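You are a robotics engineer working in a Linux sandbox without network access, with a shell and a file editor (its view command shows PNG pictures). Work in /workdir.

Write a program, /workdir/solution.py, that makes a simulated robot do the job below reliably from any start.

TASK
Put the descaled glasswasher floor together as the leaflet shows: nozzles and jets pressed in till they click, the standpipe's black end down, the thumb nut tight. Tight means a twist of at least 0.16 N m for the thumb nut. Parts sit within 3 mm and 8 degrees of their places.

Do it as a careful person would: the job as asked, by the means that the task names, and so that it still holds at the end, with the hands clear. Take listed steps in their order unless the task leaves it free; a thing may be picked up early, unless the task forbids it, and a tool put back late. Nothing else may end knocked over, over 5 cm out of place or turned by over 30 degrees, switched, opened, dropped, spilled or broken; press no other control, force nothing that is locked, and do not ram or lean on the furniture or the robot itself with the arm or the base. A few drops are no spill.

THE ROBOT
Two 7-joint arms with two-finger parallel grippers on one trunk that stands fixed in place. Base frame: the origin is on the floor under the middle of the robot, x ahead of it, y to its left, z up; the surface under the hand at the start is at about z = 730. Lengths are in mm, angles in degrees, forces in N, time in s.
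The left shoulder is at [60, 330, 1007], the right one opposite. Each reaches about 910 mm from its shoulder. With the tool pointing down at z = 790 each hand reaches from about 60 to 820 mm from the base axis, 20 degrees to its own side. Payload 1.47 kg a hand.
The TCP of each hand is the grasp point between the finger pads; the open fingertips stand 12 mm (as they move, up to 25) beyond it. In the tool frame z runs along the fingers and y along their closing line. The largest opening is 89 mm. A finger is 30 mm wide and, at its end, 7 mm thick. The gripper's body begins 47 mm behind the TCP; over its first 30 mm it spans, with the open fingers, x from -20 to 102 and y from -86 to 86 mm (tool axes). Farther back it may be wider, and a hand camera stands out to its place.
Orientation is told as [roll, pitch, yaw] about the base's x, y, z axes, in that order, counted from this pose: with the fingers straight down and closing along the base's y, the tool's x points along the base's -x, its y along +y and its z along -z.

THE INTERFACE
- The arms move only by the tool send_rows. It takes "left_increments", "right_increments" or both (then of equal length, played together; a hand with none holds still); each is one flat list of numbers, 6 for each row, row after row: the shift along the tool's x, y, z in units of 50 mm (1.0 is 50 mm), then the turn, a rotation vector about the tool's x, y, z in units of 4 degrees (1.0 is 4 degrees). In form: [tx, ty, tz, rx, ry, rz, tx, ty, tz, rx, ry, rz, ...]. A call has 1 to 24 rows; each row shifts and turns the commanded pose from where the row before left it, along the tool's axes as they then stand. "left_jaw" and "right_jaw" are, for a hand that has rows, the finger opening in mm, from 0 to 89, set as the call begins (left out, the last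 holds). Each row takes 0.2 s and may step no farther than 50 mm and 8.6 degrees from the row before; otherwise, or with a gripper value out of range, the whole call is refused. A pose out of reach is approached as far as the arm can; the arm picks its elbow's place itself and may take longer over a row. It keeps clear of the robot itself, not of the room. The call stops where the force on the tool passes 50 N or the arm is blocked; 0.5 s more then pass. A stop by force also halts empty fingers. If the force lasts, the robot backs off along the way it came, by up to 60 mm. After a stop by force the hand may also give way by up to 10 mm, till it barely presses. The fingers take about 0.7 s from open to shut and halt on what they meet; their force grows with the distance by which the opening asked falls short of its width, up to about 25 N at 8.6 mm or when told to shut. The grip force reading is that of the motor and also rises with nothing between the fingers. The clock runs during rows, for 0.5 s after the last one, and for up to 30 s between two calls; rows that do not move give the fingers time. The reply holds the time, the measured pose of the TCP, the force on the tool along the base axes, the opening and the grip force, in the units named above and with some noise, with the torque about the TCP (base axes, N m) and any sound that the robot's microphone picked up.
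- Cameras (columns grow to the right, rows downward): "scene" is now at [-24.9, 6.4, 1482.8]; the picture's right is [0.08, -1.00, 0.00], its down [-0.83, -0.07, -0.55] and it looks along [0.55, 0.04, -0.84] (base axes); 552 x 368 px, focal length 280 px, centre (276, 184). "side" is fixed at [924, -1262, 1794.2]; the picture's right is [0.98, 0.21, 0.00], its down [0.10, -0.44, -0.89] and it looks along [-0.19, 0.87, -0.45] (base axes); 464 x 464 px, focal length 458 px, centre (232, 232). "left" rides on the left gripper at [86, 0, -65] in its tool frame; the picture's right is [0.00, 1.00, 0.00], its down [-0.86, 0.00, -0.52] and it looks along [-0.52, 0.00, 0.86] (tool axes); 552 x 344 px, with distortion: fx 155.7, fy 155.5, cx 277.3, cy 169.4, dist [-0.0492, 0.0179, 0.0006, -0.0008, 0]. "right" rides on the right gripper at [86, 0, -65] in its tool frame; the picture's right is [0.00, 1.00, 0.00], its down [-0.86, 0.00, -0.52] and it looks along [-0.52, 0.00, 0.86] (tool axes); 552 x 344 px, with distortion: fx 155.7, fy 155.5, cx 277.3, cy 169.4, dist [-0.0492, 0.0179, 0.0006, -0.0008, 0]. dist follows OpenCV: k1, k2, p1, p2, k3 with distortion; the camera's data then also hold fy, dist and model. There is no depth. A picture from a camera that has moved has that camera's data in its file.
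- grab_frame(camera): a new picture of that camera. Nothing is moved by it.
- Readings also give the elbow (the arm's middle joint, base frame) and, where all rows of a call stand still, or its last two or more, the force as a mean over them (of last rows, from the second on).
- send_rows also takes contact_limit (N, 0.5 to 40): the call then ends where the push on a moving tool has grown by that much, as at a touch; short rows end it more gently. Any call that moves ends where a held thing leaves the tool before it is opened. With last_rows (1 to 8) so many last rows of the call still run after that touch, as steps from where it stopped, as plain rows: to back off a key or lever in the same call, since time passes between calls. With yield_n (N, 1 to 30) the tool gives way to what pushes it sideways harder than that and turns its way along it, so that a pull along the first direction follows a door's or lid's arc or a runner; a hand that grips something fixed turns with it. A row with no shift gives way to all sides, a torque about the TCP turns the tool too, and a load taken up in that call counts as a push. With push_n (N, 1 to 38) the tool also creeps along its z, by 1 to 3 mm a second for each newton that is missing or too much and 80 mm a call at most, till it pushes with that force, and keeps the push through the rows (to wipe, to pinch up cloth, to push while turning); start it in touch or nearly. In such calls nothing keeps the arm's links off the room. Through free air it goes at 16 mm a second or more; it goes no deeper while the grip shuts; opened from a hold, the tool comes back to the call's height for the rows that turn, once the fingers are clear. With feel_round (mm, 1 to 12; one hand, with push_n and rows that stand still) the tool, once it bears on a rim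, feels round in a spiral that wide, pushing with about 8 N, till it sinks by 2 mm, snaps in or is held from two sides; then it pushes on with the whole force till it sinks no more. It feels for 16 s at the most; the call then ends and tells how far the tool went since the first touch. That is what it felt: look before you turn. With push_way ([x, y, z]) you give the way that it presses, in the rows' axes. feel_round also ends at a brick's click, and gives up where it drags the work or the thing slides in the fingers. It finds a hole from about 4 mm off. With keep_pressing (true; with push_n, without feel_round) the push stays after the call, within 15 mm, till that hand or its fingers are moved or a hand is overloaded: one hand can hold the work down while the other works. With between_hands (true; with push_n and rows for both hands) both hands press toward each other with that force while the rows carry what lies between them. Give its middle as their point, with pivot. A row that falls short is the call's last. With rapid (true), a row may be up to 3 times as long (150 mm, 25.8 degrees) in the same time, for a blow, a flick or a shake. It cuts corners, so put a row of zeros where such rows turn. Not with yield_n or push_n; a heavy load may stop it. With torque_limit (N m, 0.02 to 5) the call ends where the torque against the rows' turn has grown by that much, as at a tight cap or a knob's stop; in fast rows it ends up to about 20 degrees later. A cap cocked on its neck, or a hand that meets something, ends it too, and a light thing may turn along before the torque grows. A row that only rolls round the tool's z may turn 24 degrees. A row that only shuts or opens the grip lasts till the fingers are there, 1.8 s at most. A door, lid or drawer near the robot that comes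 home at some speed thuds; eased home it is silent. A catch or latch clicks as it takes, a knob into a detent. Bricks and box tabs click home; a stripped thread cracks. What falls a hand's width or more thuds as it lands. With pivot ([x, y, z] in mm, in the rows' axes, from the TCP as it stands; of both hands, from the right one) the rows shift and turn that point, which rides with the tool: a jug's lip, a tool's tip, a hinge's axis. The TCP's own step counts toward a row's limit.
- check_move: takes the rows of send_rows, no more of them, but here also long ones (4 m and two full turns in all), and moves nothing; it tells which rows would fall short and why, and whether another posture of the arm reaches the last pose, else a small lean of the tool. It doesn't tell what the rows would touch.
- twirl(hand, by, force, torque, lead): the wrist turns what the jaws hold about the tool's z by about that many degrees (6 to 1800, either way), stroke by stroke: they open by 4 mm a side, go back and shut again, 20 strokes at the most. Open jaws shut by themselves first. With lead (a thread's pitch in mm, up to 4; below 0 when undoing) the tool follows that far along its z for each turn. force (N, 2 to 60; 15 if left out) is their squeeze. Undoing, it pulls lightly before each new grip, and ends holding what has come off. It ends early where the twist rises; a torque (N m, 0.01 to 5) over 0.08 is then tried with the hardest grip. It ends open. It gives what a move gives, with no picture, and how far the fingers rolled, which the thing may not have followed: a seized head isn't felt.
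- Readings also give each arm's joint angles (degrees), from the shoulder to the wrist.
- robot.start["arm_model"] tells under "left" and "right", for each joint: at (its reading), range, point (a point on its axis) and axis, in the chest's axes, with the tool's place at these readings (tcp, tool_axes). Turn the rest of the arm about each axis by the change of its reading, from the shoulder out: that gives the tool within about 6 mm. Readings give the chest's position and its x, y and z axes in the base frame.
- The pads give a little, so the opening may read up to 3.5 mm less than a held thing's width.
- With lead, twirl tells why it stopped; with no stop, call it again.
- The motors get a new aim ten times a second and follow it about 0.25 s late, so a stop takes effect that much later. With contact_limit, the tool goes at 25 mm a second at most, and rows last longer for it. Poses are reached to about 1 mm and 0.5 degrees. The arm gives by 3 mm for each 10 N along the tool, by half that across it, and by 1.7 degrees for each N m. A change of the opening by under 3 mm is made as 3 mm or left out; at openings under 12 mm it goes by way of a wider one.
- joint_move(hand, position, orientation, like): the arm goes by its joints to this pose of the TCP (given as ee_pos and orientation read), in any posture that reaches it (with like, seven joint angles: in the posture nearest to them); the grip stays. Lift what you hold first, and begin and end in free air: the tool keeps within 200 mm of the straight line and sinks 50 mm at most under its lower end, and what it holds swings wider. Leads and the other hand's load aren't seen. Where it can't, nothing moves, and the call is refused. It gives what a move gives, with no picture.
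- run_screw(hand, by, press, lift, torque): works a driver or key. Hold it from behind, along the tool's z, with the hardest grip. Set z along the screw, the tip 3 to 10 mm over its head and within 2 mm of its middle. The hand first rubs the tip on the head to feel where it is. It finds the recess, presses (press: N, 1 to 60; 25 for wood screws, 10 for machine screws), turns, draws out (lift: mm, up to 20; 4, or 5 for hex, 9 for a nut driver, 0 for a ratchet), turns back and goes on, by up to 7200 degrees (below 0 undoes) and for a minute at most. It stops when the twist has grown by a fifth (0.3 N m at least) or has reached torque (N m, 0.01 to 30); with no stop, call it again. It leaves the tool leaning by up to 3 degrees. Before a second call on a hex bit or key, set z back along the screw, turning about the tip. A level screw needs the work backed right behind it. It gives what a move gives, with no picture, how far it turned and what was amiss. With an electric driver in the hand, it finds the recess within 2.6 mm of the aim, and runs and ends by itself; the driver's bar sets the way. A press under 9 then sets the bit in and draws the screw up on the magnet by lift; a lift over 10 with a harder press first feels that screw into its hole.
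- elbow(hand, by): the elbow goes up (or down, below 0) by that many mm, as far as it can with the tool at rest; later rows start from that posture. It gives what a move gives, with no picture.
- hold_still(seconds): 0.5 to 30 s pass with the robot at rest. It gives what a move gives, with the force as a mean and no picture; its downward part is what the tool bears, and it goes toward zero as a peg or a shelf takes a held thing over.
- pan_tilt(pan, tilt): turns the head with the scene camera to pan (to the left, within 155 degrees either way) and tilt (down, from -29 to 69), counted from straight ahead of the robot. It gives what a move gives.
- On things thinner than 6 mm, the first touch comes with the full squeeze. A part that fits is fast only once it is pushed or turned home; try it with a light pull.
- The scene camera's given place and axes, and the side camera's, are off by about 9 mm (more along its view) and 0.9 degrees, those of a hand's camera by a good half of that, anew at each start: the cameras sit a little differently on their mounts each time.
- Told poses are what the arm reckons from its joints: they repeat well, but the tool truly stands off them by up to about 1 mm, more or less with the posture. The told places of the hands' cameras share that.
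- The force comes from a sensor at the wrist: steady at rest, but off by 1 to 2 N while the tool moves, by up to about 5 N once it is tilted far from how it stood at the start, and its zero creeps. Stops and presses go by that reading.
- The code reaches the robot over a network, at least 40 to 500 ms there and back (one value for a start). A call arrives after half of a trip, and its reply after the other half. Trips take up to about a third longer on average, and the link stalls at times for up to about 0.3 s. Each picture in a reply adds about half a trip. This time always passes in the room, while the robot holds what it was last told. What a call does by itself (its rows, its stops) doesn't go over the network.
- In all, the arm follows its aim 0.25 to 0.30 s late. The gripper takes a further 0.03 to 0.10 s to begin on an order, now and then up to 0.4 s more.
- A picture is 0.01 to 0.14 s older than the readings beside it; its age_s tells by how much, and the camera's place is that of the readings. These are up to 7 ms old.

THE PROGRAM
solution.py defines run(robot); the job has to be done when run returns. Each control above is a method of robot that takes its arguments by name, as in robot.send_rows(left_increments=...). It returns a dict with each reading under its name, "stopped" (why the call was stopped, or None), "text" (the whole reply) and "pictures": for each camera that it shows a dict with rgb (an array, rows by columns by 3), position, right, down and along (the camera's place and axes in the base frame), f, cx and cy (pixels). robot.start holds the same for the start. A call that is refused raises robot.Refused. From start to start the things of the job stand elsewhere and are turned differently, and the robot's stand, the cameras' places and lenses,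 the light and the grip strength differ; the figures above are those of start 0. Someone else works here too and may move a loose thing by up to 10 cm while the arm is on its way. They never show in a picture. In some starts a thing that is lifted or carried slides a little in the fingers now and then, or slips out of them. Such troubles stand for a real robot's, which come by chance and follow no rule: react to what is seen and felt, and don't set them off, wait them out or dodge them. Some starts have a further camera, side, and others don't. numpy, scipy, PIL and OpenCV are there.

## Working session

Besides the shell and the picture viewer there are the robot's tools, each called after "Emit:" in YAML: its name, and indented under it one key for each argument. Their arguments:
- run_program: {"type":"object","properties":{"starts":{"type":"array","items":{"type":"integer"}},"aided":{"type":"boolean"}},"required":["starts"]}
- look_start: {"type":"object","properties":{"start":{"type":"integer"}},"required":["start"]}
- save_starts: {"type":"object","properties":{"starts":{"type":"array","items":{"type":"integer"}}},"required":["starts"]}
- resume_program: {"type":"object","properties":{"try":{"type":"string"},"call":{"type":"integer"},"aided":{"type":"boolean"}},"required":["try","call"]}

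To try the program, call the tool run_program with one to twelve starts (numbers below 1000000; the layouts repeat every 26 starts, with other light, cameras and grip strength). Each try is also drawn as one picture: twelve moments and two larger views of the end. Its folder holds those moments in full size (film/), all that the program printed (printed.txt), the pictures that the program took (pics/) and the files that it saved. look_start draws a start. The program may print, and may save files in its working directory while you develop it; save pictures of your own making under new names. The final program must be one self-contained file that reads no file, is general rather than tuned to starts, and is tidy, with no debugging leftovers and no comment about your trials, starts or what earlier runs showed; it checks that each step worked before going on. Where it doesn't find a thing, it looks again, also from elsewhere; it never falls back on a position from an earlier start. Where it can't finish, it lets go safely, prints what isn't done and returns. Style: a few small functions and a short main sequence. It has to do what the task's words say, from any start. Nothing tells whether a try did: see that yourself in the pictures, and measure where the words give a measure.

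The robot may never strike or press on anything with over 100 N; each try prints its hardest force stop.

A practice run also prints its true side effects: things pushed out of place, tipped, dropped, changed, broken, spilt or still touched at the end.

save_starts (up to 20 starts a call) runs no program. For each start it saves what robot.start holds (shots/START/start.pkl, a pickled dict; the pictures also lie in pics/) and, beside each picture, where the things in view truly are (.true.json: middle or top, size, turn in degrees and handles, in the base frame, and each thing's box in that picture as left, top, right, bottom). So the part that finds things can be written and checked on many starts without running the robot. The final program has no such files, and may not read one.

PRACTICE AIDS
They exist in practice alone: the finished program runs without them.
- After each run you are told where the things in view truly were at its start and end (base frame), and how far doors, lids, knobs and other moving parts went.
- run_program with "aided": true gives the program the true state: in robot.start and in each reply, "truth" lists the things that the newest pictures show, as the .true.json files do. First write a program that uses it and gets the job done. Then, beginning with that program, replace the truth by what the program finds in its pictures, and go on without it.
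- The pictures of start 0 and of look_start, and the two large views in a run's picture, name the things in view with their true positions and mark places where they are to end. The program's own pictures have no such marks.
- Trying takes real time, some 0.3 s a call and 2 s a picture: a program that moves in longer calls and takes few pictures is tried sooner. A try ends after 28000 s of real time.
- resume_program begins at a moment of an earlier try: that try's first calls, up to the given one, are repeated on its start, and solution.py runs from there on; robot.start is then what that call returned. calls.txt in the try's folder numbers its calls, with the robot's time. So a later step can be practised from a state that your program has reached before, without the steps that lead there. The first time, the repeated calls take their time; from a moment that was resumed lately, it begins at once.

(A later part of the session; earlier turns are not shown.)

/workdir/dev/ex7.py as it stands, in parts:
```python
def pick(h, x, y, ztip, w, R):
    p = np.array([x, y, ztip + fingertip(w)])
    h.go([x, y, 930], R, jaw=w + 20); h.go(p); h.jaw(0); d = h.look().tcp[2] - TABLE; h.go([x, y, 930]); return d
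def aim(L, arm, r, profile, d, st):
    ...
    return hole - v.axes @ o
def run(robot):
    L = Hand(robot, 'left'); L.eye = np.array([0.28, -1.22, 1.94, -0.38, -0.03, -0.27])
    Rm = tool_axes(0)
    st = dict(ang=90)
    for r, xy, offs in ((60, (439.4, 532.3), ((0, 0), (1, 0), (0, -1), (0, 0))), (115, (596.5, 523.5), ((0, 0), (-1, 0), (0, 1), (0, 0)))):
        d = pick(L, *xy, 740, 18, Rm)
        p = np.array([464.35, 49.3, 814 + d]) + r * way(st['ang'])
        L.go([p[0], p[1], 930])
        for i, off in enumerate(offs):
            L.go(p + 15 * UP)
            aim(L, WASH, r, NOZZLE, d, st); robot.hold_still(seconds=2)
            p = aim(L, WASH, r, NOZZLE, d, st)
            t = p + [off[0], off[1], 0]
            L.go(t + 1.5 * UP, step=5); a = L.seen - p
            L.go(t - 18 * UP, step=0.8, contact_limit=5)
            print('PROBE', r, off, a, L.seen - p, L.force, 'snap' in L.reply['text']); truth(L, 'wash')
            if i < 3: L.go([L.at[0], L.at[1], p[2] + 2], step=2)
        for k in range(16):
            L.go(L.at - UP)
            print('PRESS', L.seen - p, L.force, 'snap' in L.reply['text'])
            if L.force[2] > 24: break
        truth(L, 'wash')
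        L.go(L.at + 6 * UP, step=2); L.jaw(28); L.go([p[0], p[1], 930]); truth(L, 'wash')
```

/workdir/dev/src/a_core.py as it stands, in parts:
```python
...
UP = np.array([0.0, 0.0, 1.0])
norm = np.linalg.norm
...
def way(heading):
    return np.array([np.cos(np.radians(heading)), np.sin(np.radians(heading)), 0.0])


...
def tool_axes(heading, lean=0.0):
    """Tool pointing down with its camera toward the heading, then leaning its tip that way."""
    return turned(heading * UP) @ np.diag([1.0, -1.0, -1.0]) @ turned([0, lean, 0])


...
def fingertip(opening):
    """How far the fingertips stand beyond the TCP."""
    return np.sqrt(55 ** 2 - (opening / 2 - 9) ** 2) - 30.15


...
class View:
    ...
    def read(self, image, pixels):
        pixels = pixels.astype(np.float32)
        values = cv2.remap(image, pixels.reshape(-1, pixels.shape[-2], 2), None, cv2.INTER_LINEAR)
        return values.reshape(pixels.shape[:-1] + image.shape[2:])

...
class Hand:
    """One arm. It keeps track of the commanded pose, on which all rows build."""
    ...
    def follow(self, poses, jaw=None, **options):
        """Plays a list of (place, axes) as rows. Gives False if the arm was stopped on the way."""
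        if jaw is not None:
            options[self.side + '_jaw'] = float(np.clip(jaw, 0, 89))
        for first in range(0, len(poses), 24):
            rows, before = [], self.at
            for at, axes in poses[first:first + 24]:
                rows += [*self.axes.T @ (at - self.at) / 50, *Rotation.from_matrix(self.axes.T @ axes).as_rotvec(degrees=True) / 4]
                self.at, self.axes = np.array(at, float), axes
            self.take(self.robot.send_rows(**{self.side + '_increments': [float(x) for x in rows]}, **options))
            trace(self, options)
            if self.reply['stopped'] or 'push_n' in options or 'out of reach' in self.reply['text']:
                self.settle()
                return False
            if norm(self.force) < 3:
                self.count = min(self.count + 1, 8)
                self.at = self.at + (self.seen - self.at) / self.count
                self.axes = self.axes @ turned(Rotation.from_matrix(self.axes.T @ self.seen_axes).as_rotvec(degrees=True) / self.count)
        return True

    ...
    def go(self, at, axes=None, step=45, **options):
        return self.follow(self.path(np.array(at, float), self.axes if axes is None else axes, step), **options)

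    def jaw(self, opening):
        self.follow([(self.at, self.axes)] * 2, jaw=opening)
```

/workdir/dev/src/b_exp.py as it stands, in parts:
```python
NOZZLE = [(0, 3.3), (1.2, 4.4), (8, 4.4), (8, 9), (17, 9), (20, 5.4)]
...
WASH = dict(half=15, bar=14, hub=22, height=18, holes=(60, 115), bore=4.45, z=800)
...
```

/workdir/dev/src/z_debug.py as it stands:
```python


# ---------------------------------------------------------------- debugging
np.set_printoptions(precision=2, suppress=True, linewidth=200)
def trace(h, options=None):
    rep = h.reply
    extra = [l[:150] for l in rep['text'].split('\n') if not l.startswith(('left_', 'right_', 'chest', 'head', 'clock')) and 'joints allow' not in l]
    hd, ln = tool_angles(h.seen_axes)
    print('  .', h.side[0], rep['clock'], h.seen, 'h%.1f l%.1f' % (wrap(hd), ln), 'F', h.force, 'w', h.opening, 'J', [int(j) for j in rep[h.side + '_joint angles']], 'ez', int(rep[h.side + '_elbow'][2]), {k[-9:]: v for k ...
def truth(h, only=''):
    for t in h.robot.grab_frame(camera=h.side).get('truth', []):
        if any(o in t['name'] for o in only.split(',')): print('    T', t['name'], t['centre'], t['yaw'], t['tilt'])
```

```bash
cd /workdir/dev; python - <<'EOF'
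s=open('ex7.py').read()
s=s[:s.index('def run')]+'''def run(robot):
    L = Hand(robot, 'left'); L.eye = np.array([0.28, -1.22, 1.94, -0.38, -0.03, -0.27])
    R = Hand(robot, 'right')
    g = np.array([464.35, 49.3 - 115, 803 + fingertip(30)])
    R.go([g[0], g[1], 930], tool_axes(-90), jaw=50); R.go(g); R.jaw(0)
    Rm = tool_axes(0)
    st = dict(ang=90)
    for r, xy, offs in ((60, (439.4, 532.3), ((0, 0), (0.7, 0), (0, -1), (0, 1), (-1.5, 0), (2, 1))), (115, (596.5, 523.5), ((0, 0), (0, 0), (-1, 0), (0, 1), (0, -1), (-2, -1.5)))):
        d = pick(L, *xy, 740, 18, Rm)
        p = np.array([464.35, 49.3, 814 + d]) + r * way(st['ang'])
        L.go([p[0], p[1], 930])
        for i, off in enumerate(offs):
            L.go(p + 15 * UP)
            p = aim(L, WASH, r, NOZZLE, d, st)
            t = p + [off[0], off[1], 0]
            L.go(t + 1.5 * UP, step=5); a = L.seen - p
            L.go(t - 18 * UP, step=0.8, contact_limit=5)
            print('PROBE', r, off, a, L.seen - p, L.force, 'snap' in L.reply['text'])
            if i < 5: L.go([L.at[0], L.at[1], p[2] + 2], step=2)
        L.follow([(L.at, L.axes)] * 2, push_n=15, feel_round=4)
        print('PRESS', L.seen - p, L.force, 'snap' in L.reply['text'], L.reply['stopped'])
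        truth(L, 'wash')
        L.go(L.at + 3 * UP, step=2); L.jaw(28); L.go([p[0], p[1], 930]); truth(L, 'wash')
    R.jaw(50); R.go(g + 100 * UP); truth(L, 'wash')
'''
open('ex9.py','w').write(s)
EOF
cat src/a_core.py src/b_exp.py src/z_debug.py ex9.py > ../solution.py
```

```text
(no output)
```

Emit:
resume_program:
  try: "007_start0"
  call: 92
  aided: true

```text
start 0: the program ran to its end; ended at 326 s after 93 calls; force stops 0; side effects: none; picture: runs/013_start0/film.png
truly, at the start (base frame, mm): glasswasher floor middle [465.0, 50.0, 799.0], turned -90.0 degrees; filter cup middle [341.0, -155.0, 750.0], turned -20.0 degrees; strainer lid middle [313.0, -319.0, 741.0], turned 163.0 degrees; filter cup middle [644.0, -157.0, 750.0], turned -60.0 degrees; strainer lid middle [592.0, -375.0, 741.0], turned 153.0 degrees; standpipe middle [507.0, -170.0, 759.0], turned 11.0 degrees; bearing bush middle [663.0, -34.0, 737.0], turned 78.0 degrees; wash arm middle [472.0, 266.0, 739.0], turned -3.0 degrees; spacer middle [399.0, -237.0, 737.0], turned 19.0 degrees; rinse arm middle [482.0, 343.0, 738.0], turned 1.0 degrees; thrust washer middle [622.0, -298.0, 734.0], turned -62.0 degrees; wash nozzle middle [440.0, 533.0, 740.0], turned 162.0 degrees; wash nozzle middle [619.0, 470.0, 740.0], turned 173.0 degrees; wash nozzle middle [310.0, 503.0, 740.0], turned -26.0 degrees; wash nozzle middle [597.0, 524.0, 740.0], turned -41.0 degrees; rinse jet middle [314.0, 362.0, 737.0], turned -102.0 degrees
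truly, at the end (base frame, mm): glasswasher floor middle [465.0, 50.0, 799.0], turned -90.0 degrees; filter cup middle [379.0, 150.0, 757.0], turned -19.0 degrees; strainer lid middle [379.0, 150.0, 781.0], turned 163.0 degrees; filter cup middle [380.0, -51.0, 757.0], turned -60.0 degrees; strainer lid middle [379.0, -51.0, 781.0], turned 155.0 degrees; standpipe middle [550.0, -40.0, 766.0], turned 12.0 degrees; wash arm middle [465.0, 50.0, 809.0], turned -91.0 degrees; spacer middle [399.0, -237.0, 737.0], turned 19.0 degrees; rinse arm middle [482.0, 343.0, 738.0], turned 1.0 degrees; thrust washer middle [622.0, -298.0, 734.0], turned -62.0 degrees; wash nozzle middle [467.0, 109.0, 818.0], turned 162.0 degrees; wash nozzle middle [619.0, 470.0, 740.0], turned 173.0 degrees; wash nozzle middle [310.0, 503.0, 740.0], turned -26.0 degrees; wash nozzle middle [467.0, 164.0, 821.0], turned -41.0 degrees; rinse jet middle [314.0, 362.0, 737.0], turned -102.0 degrees; rinse jet middle [653.0, 241.0, 737.0], turned 62.0 degrees
163.2 850.7] h-0.1 l-0.1 F [0.8 0.7 0. ] w 18.0 J [8, 4, 13, 133, -1, 42, 23] ez 1295  
  . l 312.2 [466.7 163.4 845.5] h-0.1 l-0.1 F [0.9 0.4 0.4] w 18.0 J [8, 4, 13, 133, -1, 42, 23] ez 1294 {'act_limit': 5} ["stopped in row 11 (left hand): the force on the tool changed by as much as was asked; the commanded pose now lies on the row's line, as far along as t"]
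PROBE 115 (-2, -1.5) [-2.03 -1.59  1.21] [-1.83 -1.39 -3.99] [0.9 0.4 0.4] False
  . l 318.1 [465.6 165.1 838.9] h0.1 l0.2 F [0.5 0.1 0.4] w 18.0 J [8, 5, 13, 134, 0, 40, 22] ez 1293 {'push_n': 15, 'eel_round': 4} ['the left tool went since the first touch: [-1.5, 1.8, -5.7]', 'stopped in row 2 (left hand): it sank and bears again, or is held from two sides; the commanded pose is now the measured one']
PRESS [ -2.93   0.31 -10.59] [0.5 0.1 0.4] False stopped in row 2 (left hand): it sank and bears again, or is held from two sides; the commanded pose is now the measured one
    T glasswasher floor [465.0, 50.0, 799.0] -90.0 0
    T wash arm [465.0, 50.0, 810.0] -91.0 4
    T thrust washer [622.0, -298.0, 734.0] -62.0 0
    T wash nozzle [467.0, 110.0, 815.0] 162.0 6
    T wash nozzle [310.0, 503.0, 740.0] -26.0 0
    T wash nozzle [467.0, 165.0, 813.0] -41.0 2
  . l 319.8 [466.4 164.4 841.4] h0.0 l0.1 F [ 0.5  0.1 -1.9] w 18.0 J [9, 5, 13, 133, -1, 41, 23] ez 1293  
  . l 321.2 [466.5 164.4 841.5] h0.0 l0.1 F [ 0.7  0.4 -0.3] w 27.9 J [9, 5, 13, 133, -1, 41, 23] ez 1293 {'left_jaw': 28.0} 
  . l 322.4 [468.4 165.7 929.9] h0.0 l0.2 F [ 0.6  0.4 -0.5] w 27.9 J [8, -3, 13, 127, 0, 56, 21] ez 1302  
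    T glasswasher floor [465.0, 50.0, 799.0] -90.0 0
    T wash arm [465.0, 50.0, 810.0] -91.0 3
    T thrust washer [622.0, -298.0, 734.0] -62.0 0
    T wash nozzle [467.0, 110.0, 816.0] 162.0 6
    T wash nozzle [619.0, 470.0, 740.0] 173.0 180
    T wash nozzle [310.0, 503.0, 740.0] -26.0 0
    T wash nozzle [467.0, 165.0, 815.0] -41.0 2
  . r 324.3 [463.  -65.  835.8] h-90.7 l2.4 F [0.1 0.8 0.3] w 49.5 J [42, 13, -8, 122, 0, 45, 124] ez 1279 {'right_jaw': 50.0} 
  . r 325.7 [463.  -62.1 934.5] h-90.7 l2.4 F [0.  0.5 0.3] w 49.5 J [42, 5, -8, 115, -1, 60, 125] ez 1294  
    T glasswasher floor [465.0, 50.0, 799.0] -90.0 0
    T wash arm [465.0, 50.0, 809.0] -91.0 0
    T thrust washer [622.0, -298.0, 734.0] -62.0 0
    T wash nozzle [467.0, 109.0, 818.0] 162.0 5
    T wash nozzle [619.0, 470.0, 740.0] 173.0 180
    T wash nozzle [310.0, 503.0, 740.0] -26.0 0
    T wash nozzle [467.0, 164.0, 821.0] -41.0 4
```

```bash
cd /workdir; grep 'PROBE\|PRESS\|AIM\| T \|feel_r\|  \. r' runs/013_start0/printed.txt | grep -v 'glassw\|washer\|740.0' | cut -c1-330
```

```text
  . r 187.7 [459.9 -91.4 935.9] h-76.1 l0.3 F [0.7 0.1 0. ] w 49.5 J [40, 1, -9, 120, 0, 58, 107] ez 1299 {'right_jaw': 50.0} 
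  . r 188.9 [464.8 -65.6 929.8] h-90.2 l-0.1 F [0.4 0.  0.5] w 49.5 J [41, 4, -8, 117, 1, 57, 122] ez 1295 {'right_jaw': 50.0} 
  . r 190.5 [464.7 -65.2 827.3] h-90.1 l-0.2 F [0.1 0.5 0.6] w 49.5 J [40, 14, -7, 124, 3, 41, 121] ez 1279  
  . r 192.1 [465.1 -66.3 827.8] h-90.1 l-0.1 F [0.4 0.  0.7] w 30.0 J [40, 14, -7, 124, 3, 41, 121] ez 1279 {'right_jaw': 0.0} 
AIM [-1.26 -0.27] 0.82 [464.81  49.9   90.14] 0.68 [464.66 109.9  814.  ]
PROBE 60 (0, 0) [-0.52 -0.37  1.48] [-0.42 -0.37 -1.42] [0.2 0.4 0.5] False
AIM [-1.21 -0.27] 0.82 [464.7   49.82  90.14] 0.7 [464.55 109.82 814.  ]
PROBE 60 (0.7, 0) [ 0.85 -0.28  1.78] [ 0.75 -0.38 -1.42] [0.  0.5 0.3] False
AIM [-1.75 -0.41] 0.73 [464.8   49.84  90.09] 0.66 [464.71 109.84 814.  ]
PROBE 60 (0, -1) [ 0.15 -0.5   1.68] [ 0.05 -0.4  -1.62] [0.  0.9 0.5] False
AIM [-1.56 -0.3 ] 0.86 [464.79  49.81  89.98] 0.72 [464.81 109.81 814.  ]
PROBE 60 (0, 1) [0.38 0.21 1.28] [-0.02  0.21 -1.82] [0.  0.1 0.4] False
AIM [-1.56 -0.29] 0.86 [464.95  49.8   89.99] 0.7 [464.97 109.8  814.  ]
PROBE 60 (-1.5, 0) [-1.46  0.9   1.58] [-1.66  0.4  -0.22] [0.2 0.7 0.4] False
AIM [-1.84 -0.41] 0.73 [464.93  49.7   89.99] 0.66 [464.95 109.7  814.  ]
PROBE 60 (2, 1) [2.47 1.   2.18] [2.57 0.9  0.28] [0.2 0.6 0.6] False
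PRESS [-1.23  0.4  -6.52] [ 0.6  0.2 -1.7] False stopped in row 2 (left hand): it sank and bears again, or is held from two sides; the commanded pose is now the measured one
    T wash arm [465.0, 50.0, 809.0] -90.0 1
    T wash nozzle [465.0, 110.0, 818.0] 163.0 6
    T wash arm [465.0, 50.0, 809.0] -90.0 0
    T wash nozzle [466.0, 110.0, 818.0] 163.0 6
AIM [ 0.67 -0.27] 0.8 [464.27  50.16  89.85] 0.59 [464.57 165.16 814.  ]
PROBE 115 (0, 0) [-0.3   0.07  2.21] [-0.1  -0.03 -2.89] [0.8 0.4 0.6] False
AIM [ 0.64 -0.23] 0.8 [464.3   50.5   89.29] 0.56 [465.72 165.49 814.  ]
PROBE 115 (0, 0) [0.3  0.14 1.91] [ 0.2  -0.16 -3.39] [0.5 0.3 0.5] False
AIM [ 0.26 -0.49] 0.7 [464.25  50.26  88.87] 0.53 [466.52 165.24 814.  ]
PROBE 115 (-1, 0) [-1.19 -0.21  1.32] [-0.79 -0.21 -4.08] [0.7 0.5 0.5] False
AIM [ 0.31 -0.51] 0.7 [464.58  50.17  88.59] 0.58 [467.42 165.14 814.  ]
PROBE 115 (0, 1) [-0.35  1.59  0.81] [-0.05  1.29 -3.29] [ 0.5  0.6 -0.2] False
AIM [ 0.28 -0.51] 0.7 [464.57  50.4   88.19] 0.54 [468.19 165.34 814.  ]
PROBE 115 (0, -1) [-0.46 -1.32  1.72] [ 0.04 -1.42 -3.28] [0.7 0.5 0.5] False
AIM [ 0.13 -0.37] 0.73 [464.46  50.11  87.95] 0.51 [468.58 165.04 814.  ]
PROBE 115 (-2, -1.5) [-2.03 -1.59  1.21] [-1.83 -1.39 -3.99] [0.9 0.4 0.4] False
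PRESS [ -2.93   0.31 -10.59] [0.5 0.1 0.4] False stopped in row 2 (left hand): it sank and bears again, or is held from two sides; the commanded pose is now the measured one
    T wash arm [465.0, 50.0, 810.0] -91.0 4
    T wash nozzle [467.0, 110.0, 815.0] 162.0 6
    T wash nozzle [467.0, 165.0, 813.0] -41.0 2
    T wash arm [465.0, 50.0, 810.0] -91.0 3
    T wash nozzle [467.0, 110.0, 816.0] 162.0 6
    T wash nozzle [467.0, 165.0, 815.0] -41.0 2
  . r 324.3 [463.  -65.  835.8] h-90.7 l2.4 F [0.1 0.8 0.3] w 49.5 J [42, 13, -8, 122, 0, 45, 124] ez 1279 {'right_jaw': 50.0} 
  . r 325.7 [463.  -62.1 934.5] h-90.7 l2.4 F [0.  0.5 0.3] w 49.5 J [42, 5, -8, 115, -1, 60, 125] ez 1294  
    T wash arm [465.0, 50.0, 809.0] -91.0 0
    T wash nozzle [467.0, 109.0, 818.0] 162.0 5
    T wash nozzle [467.0, 164.0, 821.0] -41.0 4
```

```bash
cd /workdir/dev; python - <<'EOF'
s=open('ex7.py').read()
s=s[:s.index('def run')]+'''def run(robot):
    L = Hand(robot, 'left'); L.eye = np.array([0.28, -1.22, 1.94, -0.38, -0.03, -0.27])
    Rm = tool_axes(0)
    st = dict(ang=90)
    d = pick(L, 439.4, 532.3, 740, 18, Rm)
    for r, depth, n in ((115, 10.5, 16), (60, 6.5, 8)):
        p = np.array([464.35, 49.3, 814 + d]) + r * way(st['ang'])
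        L.go([p[0], p[1], 930])
        for i in range(n):
            L.go(p + 15 * UP, tool_axes(st['ang'] - 90))
            p = aim(L, WASH, r, NOZZLE, d, st); u = way(st['ang']); B = np.array([way(st['ang'] - 90), u, UP])
            L.go(p + 1.5 * UP, step=8)
            for k in range(3):
                e = L.seen - p; e[2] = 0
                if norm(e) < 0.45: break
                L.go(p + 4 * UP); L.go(p + 1.5 * UP)
            a = L.seen - p
            step = (12, 2.5)[i % 2]
            L.go(p - depth * UP + 0.8 * u, step=step)
            print('PROBE', r, step, B @ a, B @ (L.seen - p), L.force, 'snap' in L.reply['text'], round(st['ang'], 1)); truth(L, 'wash arm')
            L.go([L.at[0], L.at[1], p[2] + 2], step=4)
        L.go([p[0], p[1], 930])
'''
open('ex10.py','w').write(s)
s=open('src/a_core.py').read()
s=s.replace("if norm(self.force) < 3:","if norm(self.force) < 1.5:")
open('src/a_core.py','w').write(s)
EOF
cat src/a_core.py src/b_exp.py src/z_debug.py ex10.py > ../solution.py
```

```text
(no output)
```

Emit:
resume_program:
  try: "007_start0"
  call: 92
  aided: true

```text
start 0: the program ran to its end; ended at 385 s after 193 calls; force stops 0; side effects: gw nozzle0 is still touched; picture: runs/014_start0/film.png
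truly, at the start (base frame, mm): glasswasher floor middle [465.0, 50.0, 799.0], turned -90.0 degrees; filter cup middle [341.0, -155.0, 750.0], turned -20.0 degrees; strainer lid middle [313.0, -319.0, 741.0], turned 163.0 degrees; filter cup middle [644.0, -157.0, 750.0], turned -60.0 degrees; strainer lid middle [592.0, -375.0, 741.0], turned 153.0 degrees; standpipe middle [507.0, -170.0, 759.0], turned 11.0 degrees; bearing bush middle [663.0, -34.0, 737.0], turned 78.0 degrees; wash arm middle [472.0, 266.0, 739.0], turned -3.0 degrees; spacer middle [399.0, -237.0, 737.0], turned 19.0 degrees; rinse arm middle [482.0, 343.0, 738.0], turned 1.0 degrees; thrust washer middle [622.0, -298.0, 734.0], turned -62.0 degrees; wash nozzle middle [440.0, 533.0, 740.0], turned 162.0 degrees; wash nozzle middle [619.0, 470.0, 740.0], turned 173.0 degrees; wash nozzle middle [310.0, 503.0, 740.0], turned -26.0 degrees; wash nozzle middle [597.0, 524.0, 740.0], turned -41.0 degrees; rinse jet middle [314.0, 362.0, 737.0], turned -102.0 degrees
truly, at the end (base frame, mm): glasswasher floor middle [465.0, 50.0, 799.0], turned -90.0 degrees; filter cup middle [379.0, 150.0, 757.0], turned -19.0 degrees; strainer lid middle [379.0, 150.0, 781.0], turned 163.0 degrees; filter cup middle [380.0, -51.0, 757.0], turned -60.0 degrees; strainer lid middle [379.0, -51.0, 781.0], turned 155.0 degrees; standpipe middle [550.0, -40.0, 766.0], turned 12.0 degrees; bearing bush middle [465.0, 49.0, 792.0], turned 71.0 degrees; wash arm middle [465.0, 50.0, 809.0], turned -110.0 degrees; spacer middle [399.0, -237.0, 737.0], turned 19.0 degrees; rinse arm middle [482.0, 343.0, 738.0], turned 1.0 degrees; thrust washer middle [622.0, -298.0, 734.0], turned -62.0 degrees; wash nozzle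 middle [488.0, 106.0, 905.0], turned 143.0 degrees; wash nozzle middle [619.0, 470.0, 740.0], turned 173.0 degrees; wash nozzle middle [310.0, 503.0, 740.0], turned -26.0 degrees; wash nozzle middle [597.0, 524.0, 740.0], turned -41.0 degrees; rinse jet middle [314.0, 362.0, 737.0], turned -102.0 degrees
5  
  . l 362.9 [486.1 106.9 850.6] h-18.5 l0.1 F [0.7 0.4 0. ] w 18.0 J [11, 11, 16, 123, -4, 45, 12] ez 1284  
  . l 363.9 [486.3 106.2 844.6] h-18.6 l0.1 F [-0.4 -0.9  3.7] w 18.0 J [11, 12, 16, 124, -4, 44, 12] ez 1282  
PROBE 60 12 [0.09 0.07 1.43] [ 0.51 -0.53 -4.57] [-0.4 -0.9  3.7] False 70.8
    T wash arm [465.0, 50.0, 810.0] -110.0 4
  . l 365.8 [486.2 107.9 850.5] h-18.5 l0.0 F [ 0.8  0.5 -0.2] w 18.0 J [11, 11, 16, 124, -4, 45, 12] ez 1284  
  . l 366.8 [485.7 107.2 863.7] h-19.3 l0.0 F [ 0.7  0.4 -0.2] w 18.0 J [11, 10, 16, 123, -3, 47, 11] ez 1286  
AIM [-2.28  0.17] 0.62 [464.57  50.82  70.69] 0.72 [484.41 107.44 814.  ]
  . l 368.6 [486.9 106.7 850.3] h-19.3 l0.0 F [0.6 0.3 0. ] w 18.0 J [11, 11, 16, 123, -4, 45, 11] ez 1283  
  . l 370.2 [487.  106.6 844.9] h-19.4 l0.1 F [ 0.3 -0.7  3.4] w 18.0 J [11, 12, 16, 124, -4, 44, 11] ez 1283  
PROBE 60 2.5 [0.32 0.11 1.13] [ 0.45  0.05 -4.27] [ 0.3 -0.7  3.4] False 70.7
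    T wash arm [465.0, 50.0, 810.0] -112.0 4
  . l 372.0 [486.7 107.7 850.6] h-19.3 l0.0 F [ 0.6  0.3 -0.1] w 18.0 J [11, 11, 16, 123, -4, 45, 11] ez 1284  
  . l 373.0 [486.6 106.6 864.6] h-19.3 l0.0 F [ 0.6  0.3 -0.2] w 18.0 J [11, 10, 16, 123, -3, 47, 11] ez 1287  
AIM [-2.25  0.23] 0.65 [464.68  50.4   69.45] 0.71 [485.74 106.59 814.  ]
  . l 374.7 [487.6 105.5 850. ] h-19.3 l0.0 F [0.8 0.3 0.1] w 18.0 J [11, 11, 16, 123, -4, 45, 11] ez 1283  
  . l 375.8 [488.  105.3 844.6] h-19.4 l0.1 F [ 0.2 -1.   3.3] w 18.0 J [11, 12, 16, 123, -4, 44, 11] ez 1281  
PROBE 60 12 [-0.12 -0.43  0.83] [ 0.32 -0.48 -4.57] [ 0.2 -1.   3.3] False 69.5
    T wash arm [465.0, 50.0, 810.0] -111.0 4
  . l 377.6 [488.7 106.3 850.6] h-19.3 l0.0 F [ 0.8  0.2 -0.3] w 18.0 J [11, 11, 16, 123, -4, 45, 11] ez 1283  
  . l 378.6 [487.8 105.8 863.6] h-20.3 l0.0 F [ 0.8  0.4 -0.1] w 18.0 J [11, 10, 16, 122, -4, 47, 10] ez 1285  
AIM [-1.9  -0.19] 0.41 [464.53  50.53  69.35] 0.72 [485.69 106.67 814.  ]
  . l 380.3 [487.5 105.9 850.9] h-20.3 l0.0 F [0.8 0.2 0. ] w 18.0 J [11, 11, 16, 123, -4, 45, 10] ez 1283  
  . l 381.9 [487.8 105.8 844.2] h-20.4 l0.0 F [-1.2 -1.4  4.4] w 18.0 J [11, 12, 16, 123, -4, 44, 10] ez 1282  
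PROBE 60 2.5 [ 0.07 -0.12  1.73] [ 0.39 -0.11 -4.97] [-1.2 -1.4  4.4] False 69.3
    T wash arm [465.0, 50.0, 810.0] -111.0 4
  . l 383.8 [488.2 106.8 850.8] h-20.3 l0.0 F [ 0.8  0.4 -0.2] w 18.0 J [11, 11, 16, 123, -4, 45, 10] ez 1283  
  . l 385.0 [487.1 106.4 929.3] h-20.3 l0.0 F [ 0.4  0.3 -0.4] w 18.0 J [10, 4, 17, 118, -1, 57, 8] ez 1294
```

```bash
cd /workdir; grep 'PROBE\|PRESS\|AIM\| T ' runs/014_start0/printed.txt | awk '/^AIM/{a=$2 $3} /^PROBE/{p=$0} / T /{print p, "|", $7, $8, "| held", a}' | cut -c1-330
```

```text
PROBE 115 12 [0.76 0.17 2.03] [ 1.06  0.37 -7.27] [0.  1.1 5. ] False 90.5 | -96.0 4 | held [-0.62-0.14]
PROBE 115 2.5 [0.22 0.08 1.63] [ 1.56  0.9  -7.27] [0.3 0.9 4.7] False 85.1 | -101.0 4 | held [-0.88-0.28]
PROBE 115 12 [0.44 0.11 1.13] [ 0.79  0.38 -7.37] [ 0.5 -0.2  4.4] False 80.0 | -104.0 4 | held [-0.9-0.31]
PROBE 115 2.5 [-0.11 -0.1   1.54] [ 0.46  0.55 -8.56] [ 0.6 -0.3  3.4] False 76.7 | -104.0 4 | held [-1.01-0.41]
PROBE 115 12 [-0.15  0.11  1.74] [ 1.    0.48 -7.26] [ 0.  -0.4  5. ] False 76.9 | -102.0 4 | held [-0.94-0.35]
PROBE 115 2.5 [-0.12 -0.31  1.04] [ 0.6   0.74 -8.86] [-0.1  1.7  4.6] False 79.4 | -101.0 4 | held [-0.78-0.24]
PROBE 115 12 [-0.26 -0.35  1.24] [ 0.89  0.58 -8.86] [ 0.1 -0.3  3.6] False 79.4 | -101.0 4 | held [-0.93-0.3
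PROBE 115 2.5 [-0.03  0.39  1.03] [ 1.68  0.5  -7.37] [-0.2  0.6  5.9] False 79.6 | -104.0 4 | held [-0.94-0.31]
PROBE 115 12 [-0.07  0.35  1.23] [ 1.41  0.19 -7.17] [0.  0.2 5.5] False 76.6 | -102.0 4 | held [-1.-0.37]
PROBE 115 2.5 [0.4  0.1  1.53] [ 0.64  0.97 -9.07] [0.5 1.1 3.6] False 79.0 | -101.0 4 | held [-0.74-0.24]
PROBE 115 12 [-0.05  0.21  0.63] [ 1.68  0.75 -7.77] [0.5 0.5 4.9] False 78.9 | -103.0 4 | held [-0.85-0.33]
PROBE 115 2.5 [ 0.15 -0.23  1.33] [ 1.55  0.37 -7.47] [ 1.3 -0.8  4.7] False 77.9 | -98.0 4 | held [-0.87-0.32]
PROBE 115 12 [ 0.42 -0.03  1.53] [ 0.77  0.41 -7.37] [0.  0.3 5.2] False 82.6 | -100.0 4 | held [0.590.23]
PROBE 115 2.5 [-0.18  0.25  1.23] [ 0.92  0.33 -7.27] [-0.1 -0.9  4.7] False 81.0 | -102.0 4 | held [-0.76-0.34]
PROBE 115 12 [ 0.11 -0.26  1.73] [ 1.33  0.28 -6.87] [0.3 0.6 5.8] False 78.8 | -107.0 4 | held [-0.65-0.43]
PROBE 115 2.5 [-0.02  0.31  1.54] [ 1.19  0.44 -6.86] [ 0.2 -0.2  6.3] False 74.2 | -109.0 4 | held [-0.72-0.36]
PROBE 60 12 [-0.04 -0.03  1.23] [ 0.18  0.57 -4.47] [0.3 0.5 3. ] False 71.7 | -109.0 4 | held [-1.03-0.16]
PROBE 60 2.5 [0.15 0.36 1.43] [ 0.91 -0.02 -4.57] [ 0.1 -0.7  3.6] False 71.7 | -110.0 4 | held [-1.310.16]
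PROBE 60 12 [-0.1  -0.13  1.23] [ 0.63 -0.42 -4.77] [-0.5 -0.7  4.3] False 71.5 | -109.0 4 | held [-1.31-0.05]
PROBE 60 2.5 [-0.3  -0.24  1.53] [ 0.37 -0.33 -4.47] [-0.5 -0.5  4.4] False 71.7 | -110.0 4 | held [-1.7-0.06]
PROBE 60 12 [0.09 0.07 1.43] [ 0.51 -0.53 -4.57] [-0.4 -0.9  3.7] False 70.8 | -110.0 4 | held [-1.790.06]
PROBE 60 2.5 [0.32 0.11 1.13] [ 0.45  0.05 -4.27] [ 0.3 -0.7  3.4] False 70.7 | -112.0 4 | held [-2.280.17]
PROBE 60 12 [-0.12 -0.43  0.83] [ 0.32 -0.48 -4.57] [ 0.2 -1.   3.3] False 69.5 | -111.0 4 | held [-2.250.23]
PROBE 60 2.5 [ 0.07 -0.12  1.73] [ 0.39 -0.11 -4.97] [-1.2 -1.4  4.4] False 69.3 | -111.0 4 | held [-1.9-0.19]
```

```bash
cd /workdir/dev; python - <<'EOF'
s=open('ex10.py').read()
s=s.replace("((115, 10.5, 16), (60, 6.5, 8))","((115, 9.5, 16),)")
s=s[:s.index("            L.go(p + 1.5 * UP, step=8)")]+'''            side = (-2.7, 3.5)[i % 2]
            q = p + side * u
            L.go(q + 1.5 * UP, step=8)
            for k in range(3):
                e = L.seen - q; e[2] = 0
                if norm(e) < 0.6: break
                L.go(q + 4 * UP); L.go(q + 1.5 * UP)
            a = L.seen - p
            L.go(q - depth * UP, step=2.5); b = L.seen - p; fb = L.force
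            L.go(p - depth * UP + (0.8 - 0.5 * np.sign(side)) * u, step=0.8)
            print('PROBE', r, side, B @ a, B @ b, fb, B @ (L.seen - p), L.force, 'snap' in L.reply['text'], round(st['ang'], 1)); truth(L, 'wash arm')
            L.go([L.at[0], L.at[1], p[2] + 2], step=4)
        L.go([p[0], p[1], 930])
'''
open('ex11.py','w').write(s)
EOF
cat src/a_core.py src/b_exp.py src/z_debug.py ex11.py > ../solution.py
```

```text
(no output)
```

Emit:
resume_program:
  try: "007_start0"
  call: 92
  aided: true

```text
start 0: the program ran to its end; ended at 332 s after 129 calls; force stops 0; side effects: gw nozzle0 is still touched; picture: runs/015_start0/film.png
truly, at the start (base frame, mm): glasswasher floor middle [465.0, 50.0, 799.0], turned -90.0 degrees; filter cup middle [341.0, -155.0, 750.0], turned -20.0 degrees; strainer lid middle [313.0, -319.0, 741.0], turned 163.0 degrees; filter cup middle [644.0, -157.0, 750.0], turned -60.0 degrees; strainer lid middle [592.0, -375.0, 741.0], turned 153.0 degrees; standpipe middle [507.0, -170.0, 759.0], turned 11.0 degrees; bearing bush middle [663.0, -34.0, 737.0], turned 78.0 degrees; wash arm middle [472.0, 266.0, 739.0], turned -3.0 degrees; spacer middle [399.0, -237.0, 737.0], turned 19.0 degrees; rinse arm middle [482.0, 343.0, 738.0], turned 1.0 degrees; thrust washer middle [622.0, -298.0, 734.0], turned -62.0 degrees; wash nozzle middle [440.0, 533.0, 740.0], turned 162.0 degrees; wash nozzle middle [619.0, 470.0, 740.0], turned 173.0 degrees; wash nozzle middle [310.0, 503.0, 740.0], turned -26.0 degrees; wash nozzle middle [597.0, 524.0, 740.0], turned -41.0 degrees; rinse jet middle [314.0, 362.0, 737.0], turned -102.0 degrees
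truly, at the end (base frame, mm): glasswasher floor middle [465.0, 50.0, 799.0], turned -90.0 degrees; filter cup middle [379.0, 150.0, 757.0], turned -19.0 degrees; strainer lid middle [379.0, 150.0, 781.0], turned 163.0 degrees; filter cup middle [380.0, -51.0, 757.0], turned -60.0 degrees; strainer lid middle [379.0, -51.0, 781.0], turned 155.0 degrees; standpipe middle [550.0, -40.0, 766.0], turned 12.0 degrees; bearing bush middle [465.0, 49.0, 792.0], turned 72.0 degrees; wash arm middle [465.0, 50.0, 809.0], turned -90.0 degrees; spacer middle [399.0, -237.0, 737.0], turned 19.0 degrees; rinse arm middle [482.0, 343.0, 738.0], turned 1.0 degrees; thrust washer middle [622.0, -298.0, 734.0], turned -62.0 degrees; wash nozzle middle [466.0, 164.0, 906.0], turned 163.0 degrees; wash nozzle middle [310.0, 503.0, 740.0], turned -26.0 degrees; rinse jet middle [314.0, 362.0, 737.0], turned -102.0 degrees; rinse jet middle [318.0, 456.0, 737.0], turned -143.0 degrees; thumb nut middle [361.0, -411.0, 738.0], turned -83.0 degrees
 -0.42] 0.73 [464.7   49.46  90.03] 0.77 [464.64 164.46 814.  ]
  . l 306.8 [466.6 168.3 849.8] h-1.3 l0.0 F [ 0.7  0.4 -0.1] w 18.0 J [8, 4, 13, 133, -1, 42, 21] ez 1296  
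  . l 308.6 [467.1 167.9 841.3] h-1.3 l0.2 F [0.6 1.  4.3] w 18.0 J [8, 5, 13, 133, -1, 41, 21] ez 1294  
  . l 310.2 [467.2 164.8 840.4] h-1.2 l0.1 F [0.9 1.4 2.7] w 18.0 J [8, 5, 13, 133, -1, 41, 22] ez 1294  
PROBE 115 3.5 [0.24 3.87 0.97] [ 0.74  3.47 -7.53] [0.6 1.  4.3] [ 0.83  0.37 -8.43] [0.9 1.4 2.7] False 90.0
    T wash arm [465.0, 50.0, 810.0] -91.0 4
  . l 312.1 [466.  164.9 849.9] h-1.3 l0.0 F [ 0.8  0.5 -0.3] w 18.0 J [8, 4, 13, 133, -1, 42, 21] ez 1296  
  . l 313.1 [466.5 165.  863.7] h0.1 l0.0 F [ 0.5  0.5 -0.4] w 18.0 J [8, 2, 13, 132, 0, 45, 22] ez 1297  
AIM [-1.67 -0.31] 0.73 [464.26  49.61  89.87] 0.75 [464.52 164.61 814.  ]
  . l 314.8 [466.6 161.3 850.4] h0.0 l0.0 F [ 0.7  0.5 -0.2] w 18.0 J [8, 4, 13, 132, -1, 42, 23] ez 1294  
  . l 315.8 [466.1 161.7 852.2] h0.0 l0.0 F [ 0.7  0.4 -0.3] w 18.0 J [8, 4, 13, 132, -1, 43, 23] ez 1295  
  . l 316.8 [466.4 161.5 850.5] h0.0 l0.0 F [ 0.8  0.4 -0.2] w 18.0 J [8, 4, 13, 132, -1, 42, 23] ez 1295  
  . l 318.6 [467.6 161.6 841.9] h0.1 l0.2 F [0.4 1.1 4.2] w 18.0 J [8, 5, 13, 133, -1, 41, 23] ez 1293  
  . l 320.6 [467.3 165.1 840.4] h-0.0 l0.1 F [ 1.1 -1.1  2.7] w 18.0 J [8, 5, 13, 133, -1, 40, 23] ez 1294  
PROBE 115 -2.7 [ 0.2  -3.12  1.68] [ 1.4  -3.02 -6.92] [0.4 1.1 4.2] [ 1.09  0.48 -8.42] [ 1.1 -1.1  2.7] False 89.9
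    T wash arm [465.0, 50.0, 810.0] -91.0 4
  . l 322.5 [466.4 166.8 850.3] h0.1 l0.0 F [ 0.5  0.5 -0.2] w 18.0 J [8, 4, 13, 133, -1, 42, 22] ez 1295  
  . l 323.6 [466.3 164.5 863.3] h0.0 l0.0 F [ 0.7  0.5 -0.3] w 18.0 J [8, 2, 13, 132, 0, 45, 22] ez 1297  
AIM [-1.76 -0.33] 0.73 [464.58  49.38  90.17] 0.8 [464.24 164.38 814.  ]
  . l 325.2 [466.  168.  850.4] h0.1 l0.0 F [0.9 0.4 0. ] w 18.0 J [8, 3, 13, 133, -1, 42, 22] ez 1295  
  . l 327.1 [466.8 167.9 841.3] h-0.0 l0.1 F [0.5 0.9 3.6] w 18.0 J [8, 5, 13, 133, -1, 41, 23] ez 1294  
  . l 328.7 [466.4 165.  840.2] h0.1 l0.0 F [0.6 1.5 2.9] w 18.0 J [8, 5, 13, 133, -1, 41, 23] ez 1294  
PROBE 115 3.5 [0.01 3.61 1.58] [ 0.81  3.51 -7.52] [0.5 0.9 3.6] [ 0.4   0.61 -8.62] [0.6 1.5 2.9] False 90.2
    T wash arm [465.0, 50.0, 810.0] -90.0 4
  . l 330.6 [465.7 164.6 851. ] h0.1 l0.0 F [ 0.7  0.5 -0.2] w 18.0 J [8, 3, 13, 133, -1, 42, 23] ez 1296  
  . l 331.8 [465.6 164.4 929.7] h0.1 l-0.1 F [0.8 0.6 0. ] w 18.0 J [8, -3, 13, 127, 1, 56, 21] ez 1303
```

```bash
cd /workdir; grep 'PROBE\|PRESS\|AIM\| T ' runs/015_start0/printed.txt | awk '/^AIM/{a=$2 $3} /^PROBE/{p=$0} / T /{print p, "|", $7, $8, "| held", a}' | cut -c1-330
```

```text
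PROBE 115 -2.7 [-0.1  -2.26  1.28] [ 1.1  -2.67 -6.42] [0.4 1.5 5.6] [ 1.02  0.23 -7.52] [ 1.1 -1.1  2.4] False 90.4 | -91.0 4 | held [-0.76-0.25]
PROBE 115 3.5 [0.16 3.66 1.08] [ 0.75  2.96 -7.52] [0.1 1.  4. ] [ 0.95  2.06 -7.52] [0.3 3.1 4. ] False 90.4 | -90.0 4 | held [-0.89-0.18]
PROBE 115 -2.7 [-0.19 -2.84  0.68] [ 0.21 -3.04 -6.32] [ 0.3 -0.3  4.7] [-0.36 -0.33 -8.12] [ 0.4 -2.5  2.3] False 90.6 | -89.0 4 | held [-0.72-0.28]
PROBE 115 3.5 [-0.1   3.59  1.28] [ 0.1   3.79 -7.32] [0.2 1.  3.3] [ 0.57  1.78 -7.52] [0.2 3.1 3.8] False 90.8 | -89.0 4 | held [-0.72-0.28]
PROBE 115 -2.7 [ 0.21 -2.76  1.98] [ 0.71 -2.67 -6.62] [0.1 1.3 4.8] [ 0.33 -0.76 -6.62] [ 0.5 -2.5  4.6] False 90.5 | -90.0 4 | held [-0.63-0.33]
PROBE 115 3.5 [0.45 3.67 1.58] [ 1.16  4.16 -7.52] [0.2 1.3 4.3] [ 0.3   0.68 -7.92] [0.6 1.2 2.5] False 91.0 | -89.0 4 | held [-0.69-0.3
PROBE 115 -2.7 [ 0.18 -2.77  1.08] [ 0.88 -2.99 -6.62] [0.2 1.5 5. ] [ 0.05  0.23 -8.22] [ 0.8 -1.4  2. ] False 91.4 | -89.0 4 | held [-0.8-0.32]
PROBE 115 3.5 [-0.48  3.46  0.88] [ 0.81  3.23 -7.42] [0.  1.3 3.4] [ 1.04  0.82 -7.52] [ 0.8 -0.5  3.5] False 91.7 | -89.0 4 | held [-0.99-0.34]
PROBE 115 -2.7 [ 0.08 -2.77  1.48] [ 0.68 -2.99 -7.02] [ 0.8 -0.2  4.5] [ 0.88  0.51 -8.42] [ 0.6 -1.5  3.1] False 91.7 | -89.0 4 | held [-1.14-0.49]
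PROBE 115 3.5 [-0.27  3.45  1.38] [ 0.93  3.43 -7.72] [0.2 1.  4. ] [ 1.4   2.32 -7.52] [0.6 3.5 3.8] False 91.2 | -89.0 4 | held [-1.43-0.41]
PROBE 115 -2.7 [ 0.2  -2.44  0.98] [ 1.09 -2.76 -6.92] [0.6 1.6 4.8] [ 0.93 -0.76 -7.12] [ 0.8 -2.9  5.1] False 91.1 | -89.0 4 | held [-1.27-0.53]
PROBE 115 3.5 [-0.03  3.68  0.78] [ 1.09  3.   -7.42] [0.5 0.9 3.4] [ 1.3   2.51 -7.72] [0.6 3.9 4.4] False 88.7 | -92.0 4 | held [-1.6-0.33]
PROBE 115 -2.7 [ 0.22 -2.85  1.08] [ 1.01 -2.53 -7.22] [0.5 1.4 5.1] [ 0.56 -0.04 -8.42] [ 0.1 -0.6  3. ] False 88.8 | -92.0 4 | held [-1.64-0.28]
PROBE 115 3.5 [0.24 3.87 0.97] [ 0.74  3.47 -7.53] [0.6 1.  4.3] [ 0.83  0.37 -8.43] [0.9 1.4 2.7] False 90.0 | -91.0 4 | held [-1.76-0.42]
PROBE 115 -2.7 [ 0.2  -3.12  1.68] [ 1.4  -3.02 -6.92] [0.4 1.1 4.2] [ 1.09  0.48 -8.42] [ 1.1 -1.1  2.7] False 89.9 | -91.0 4 | held [-1.67-0.31]
PROBE 115 3.5 [0.01 3.61 1.58] [ 0.81  3.51 -7.52] [0.5 0.9 3.6] [ 0.4   0.61 -8.62] [0.6 1.5 2.9] False 90.2 | -90.0 4 | held [-1.76-0.33]
```

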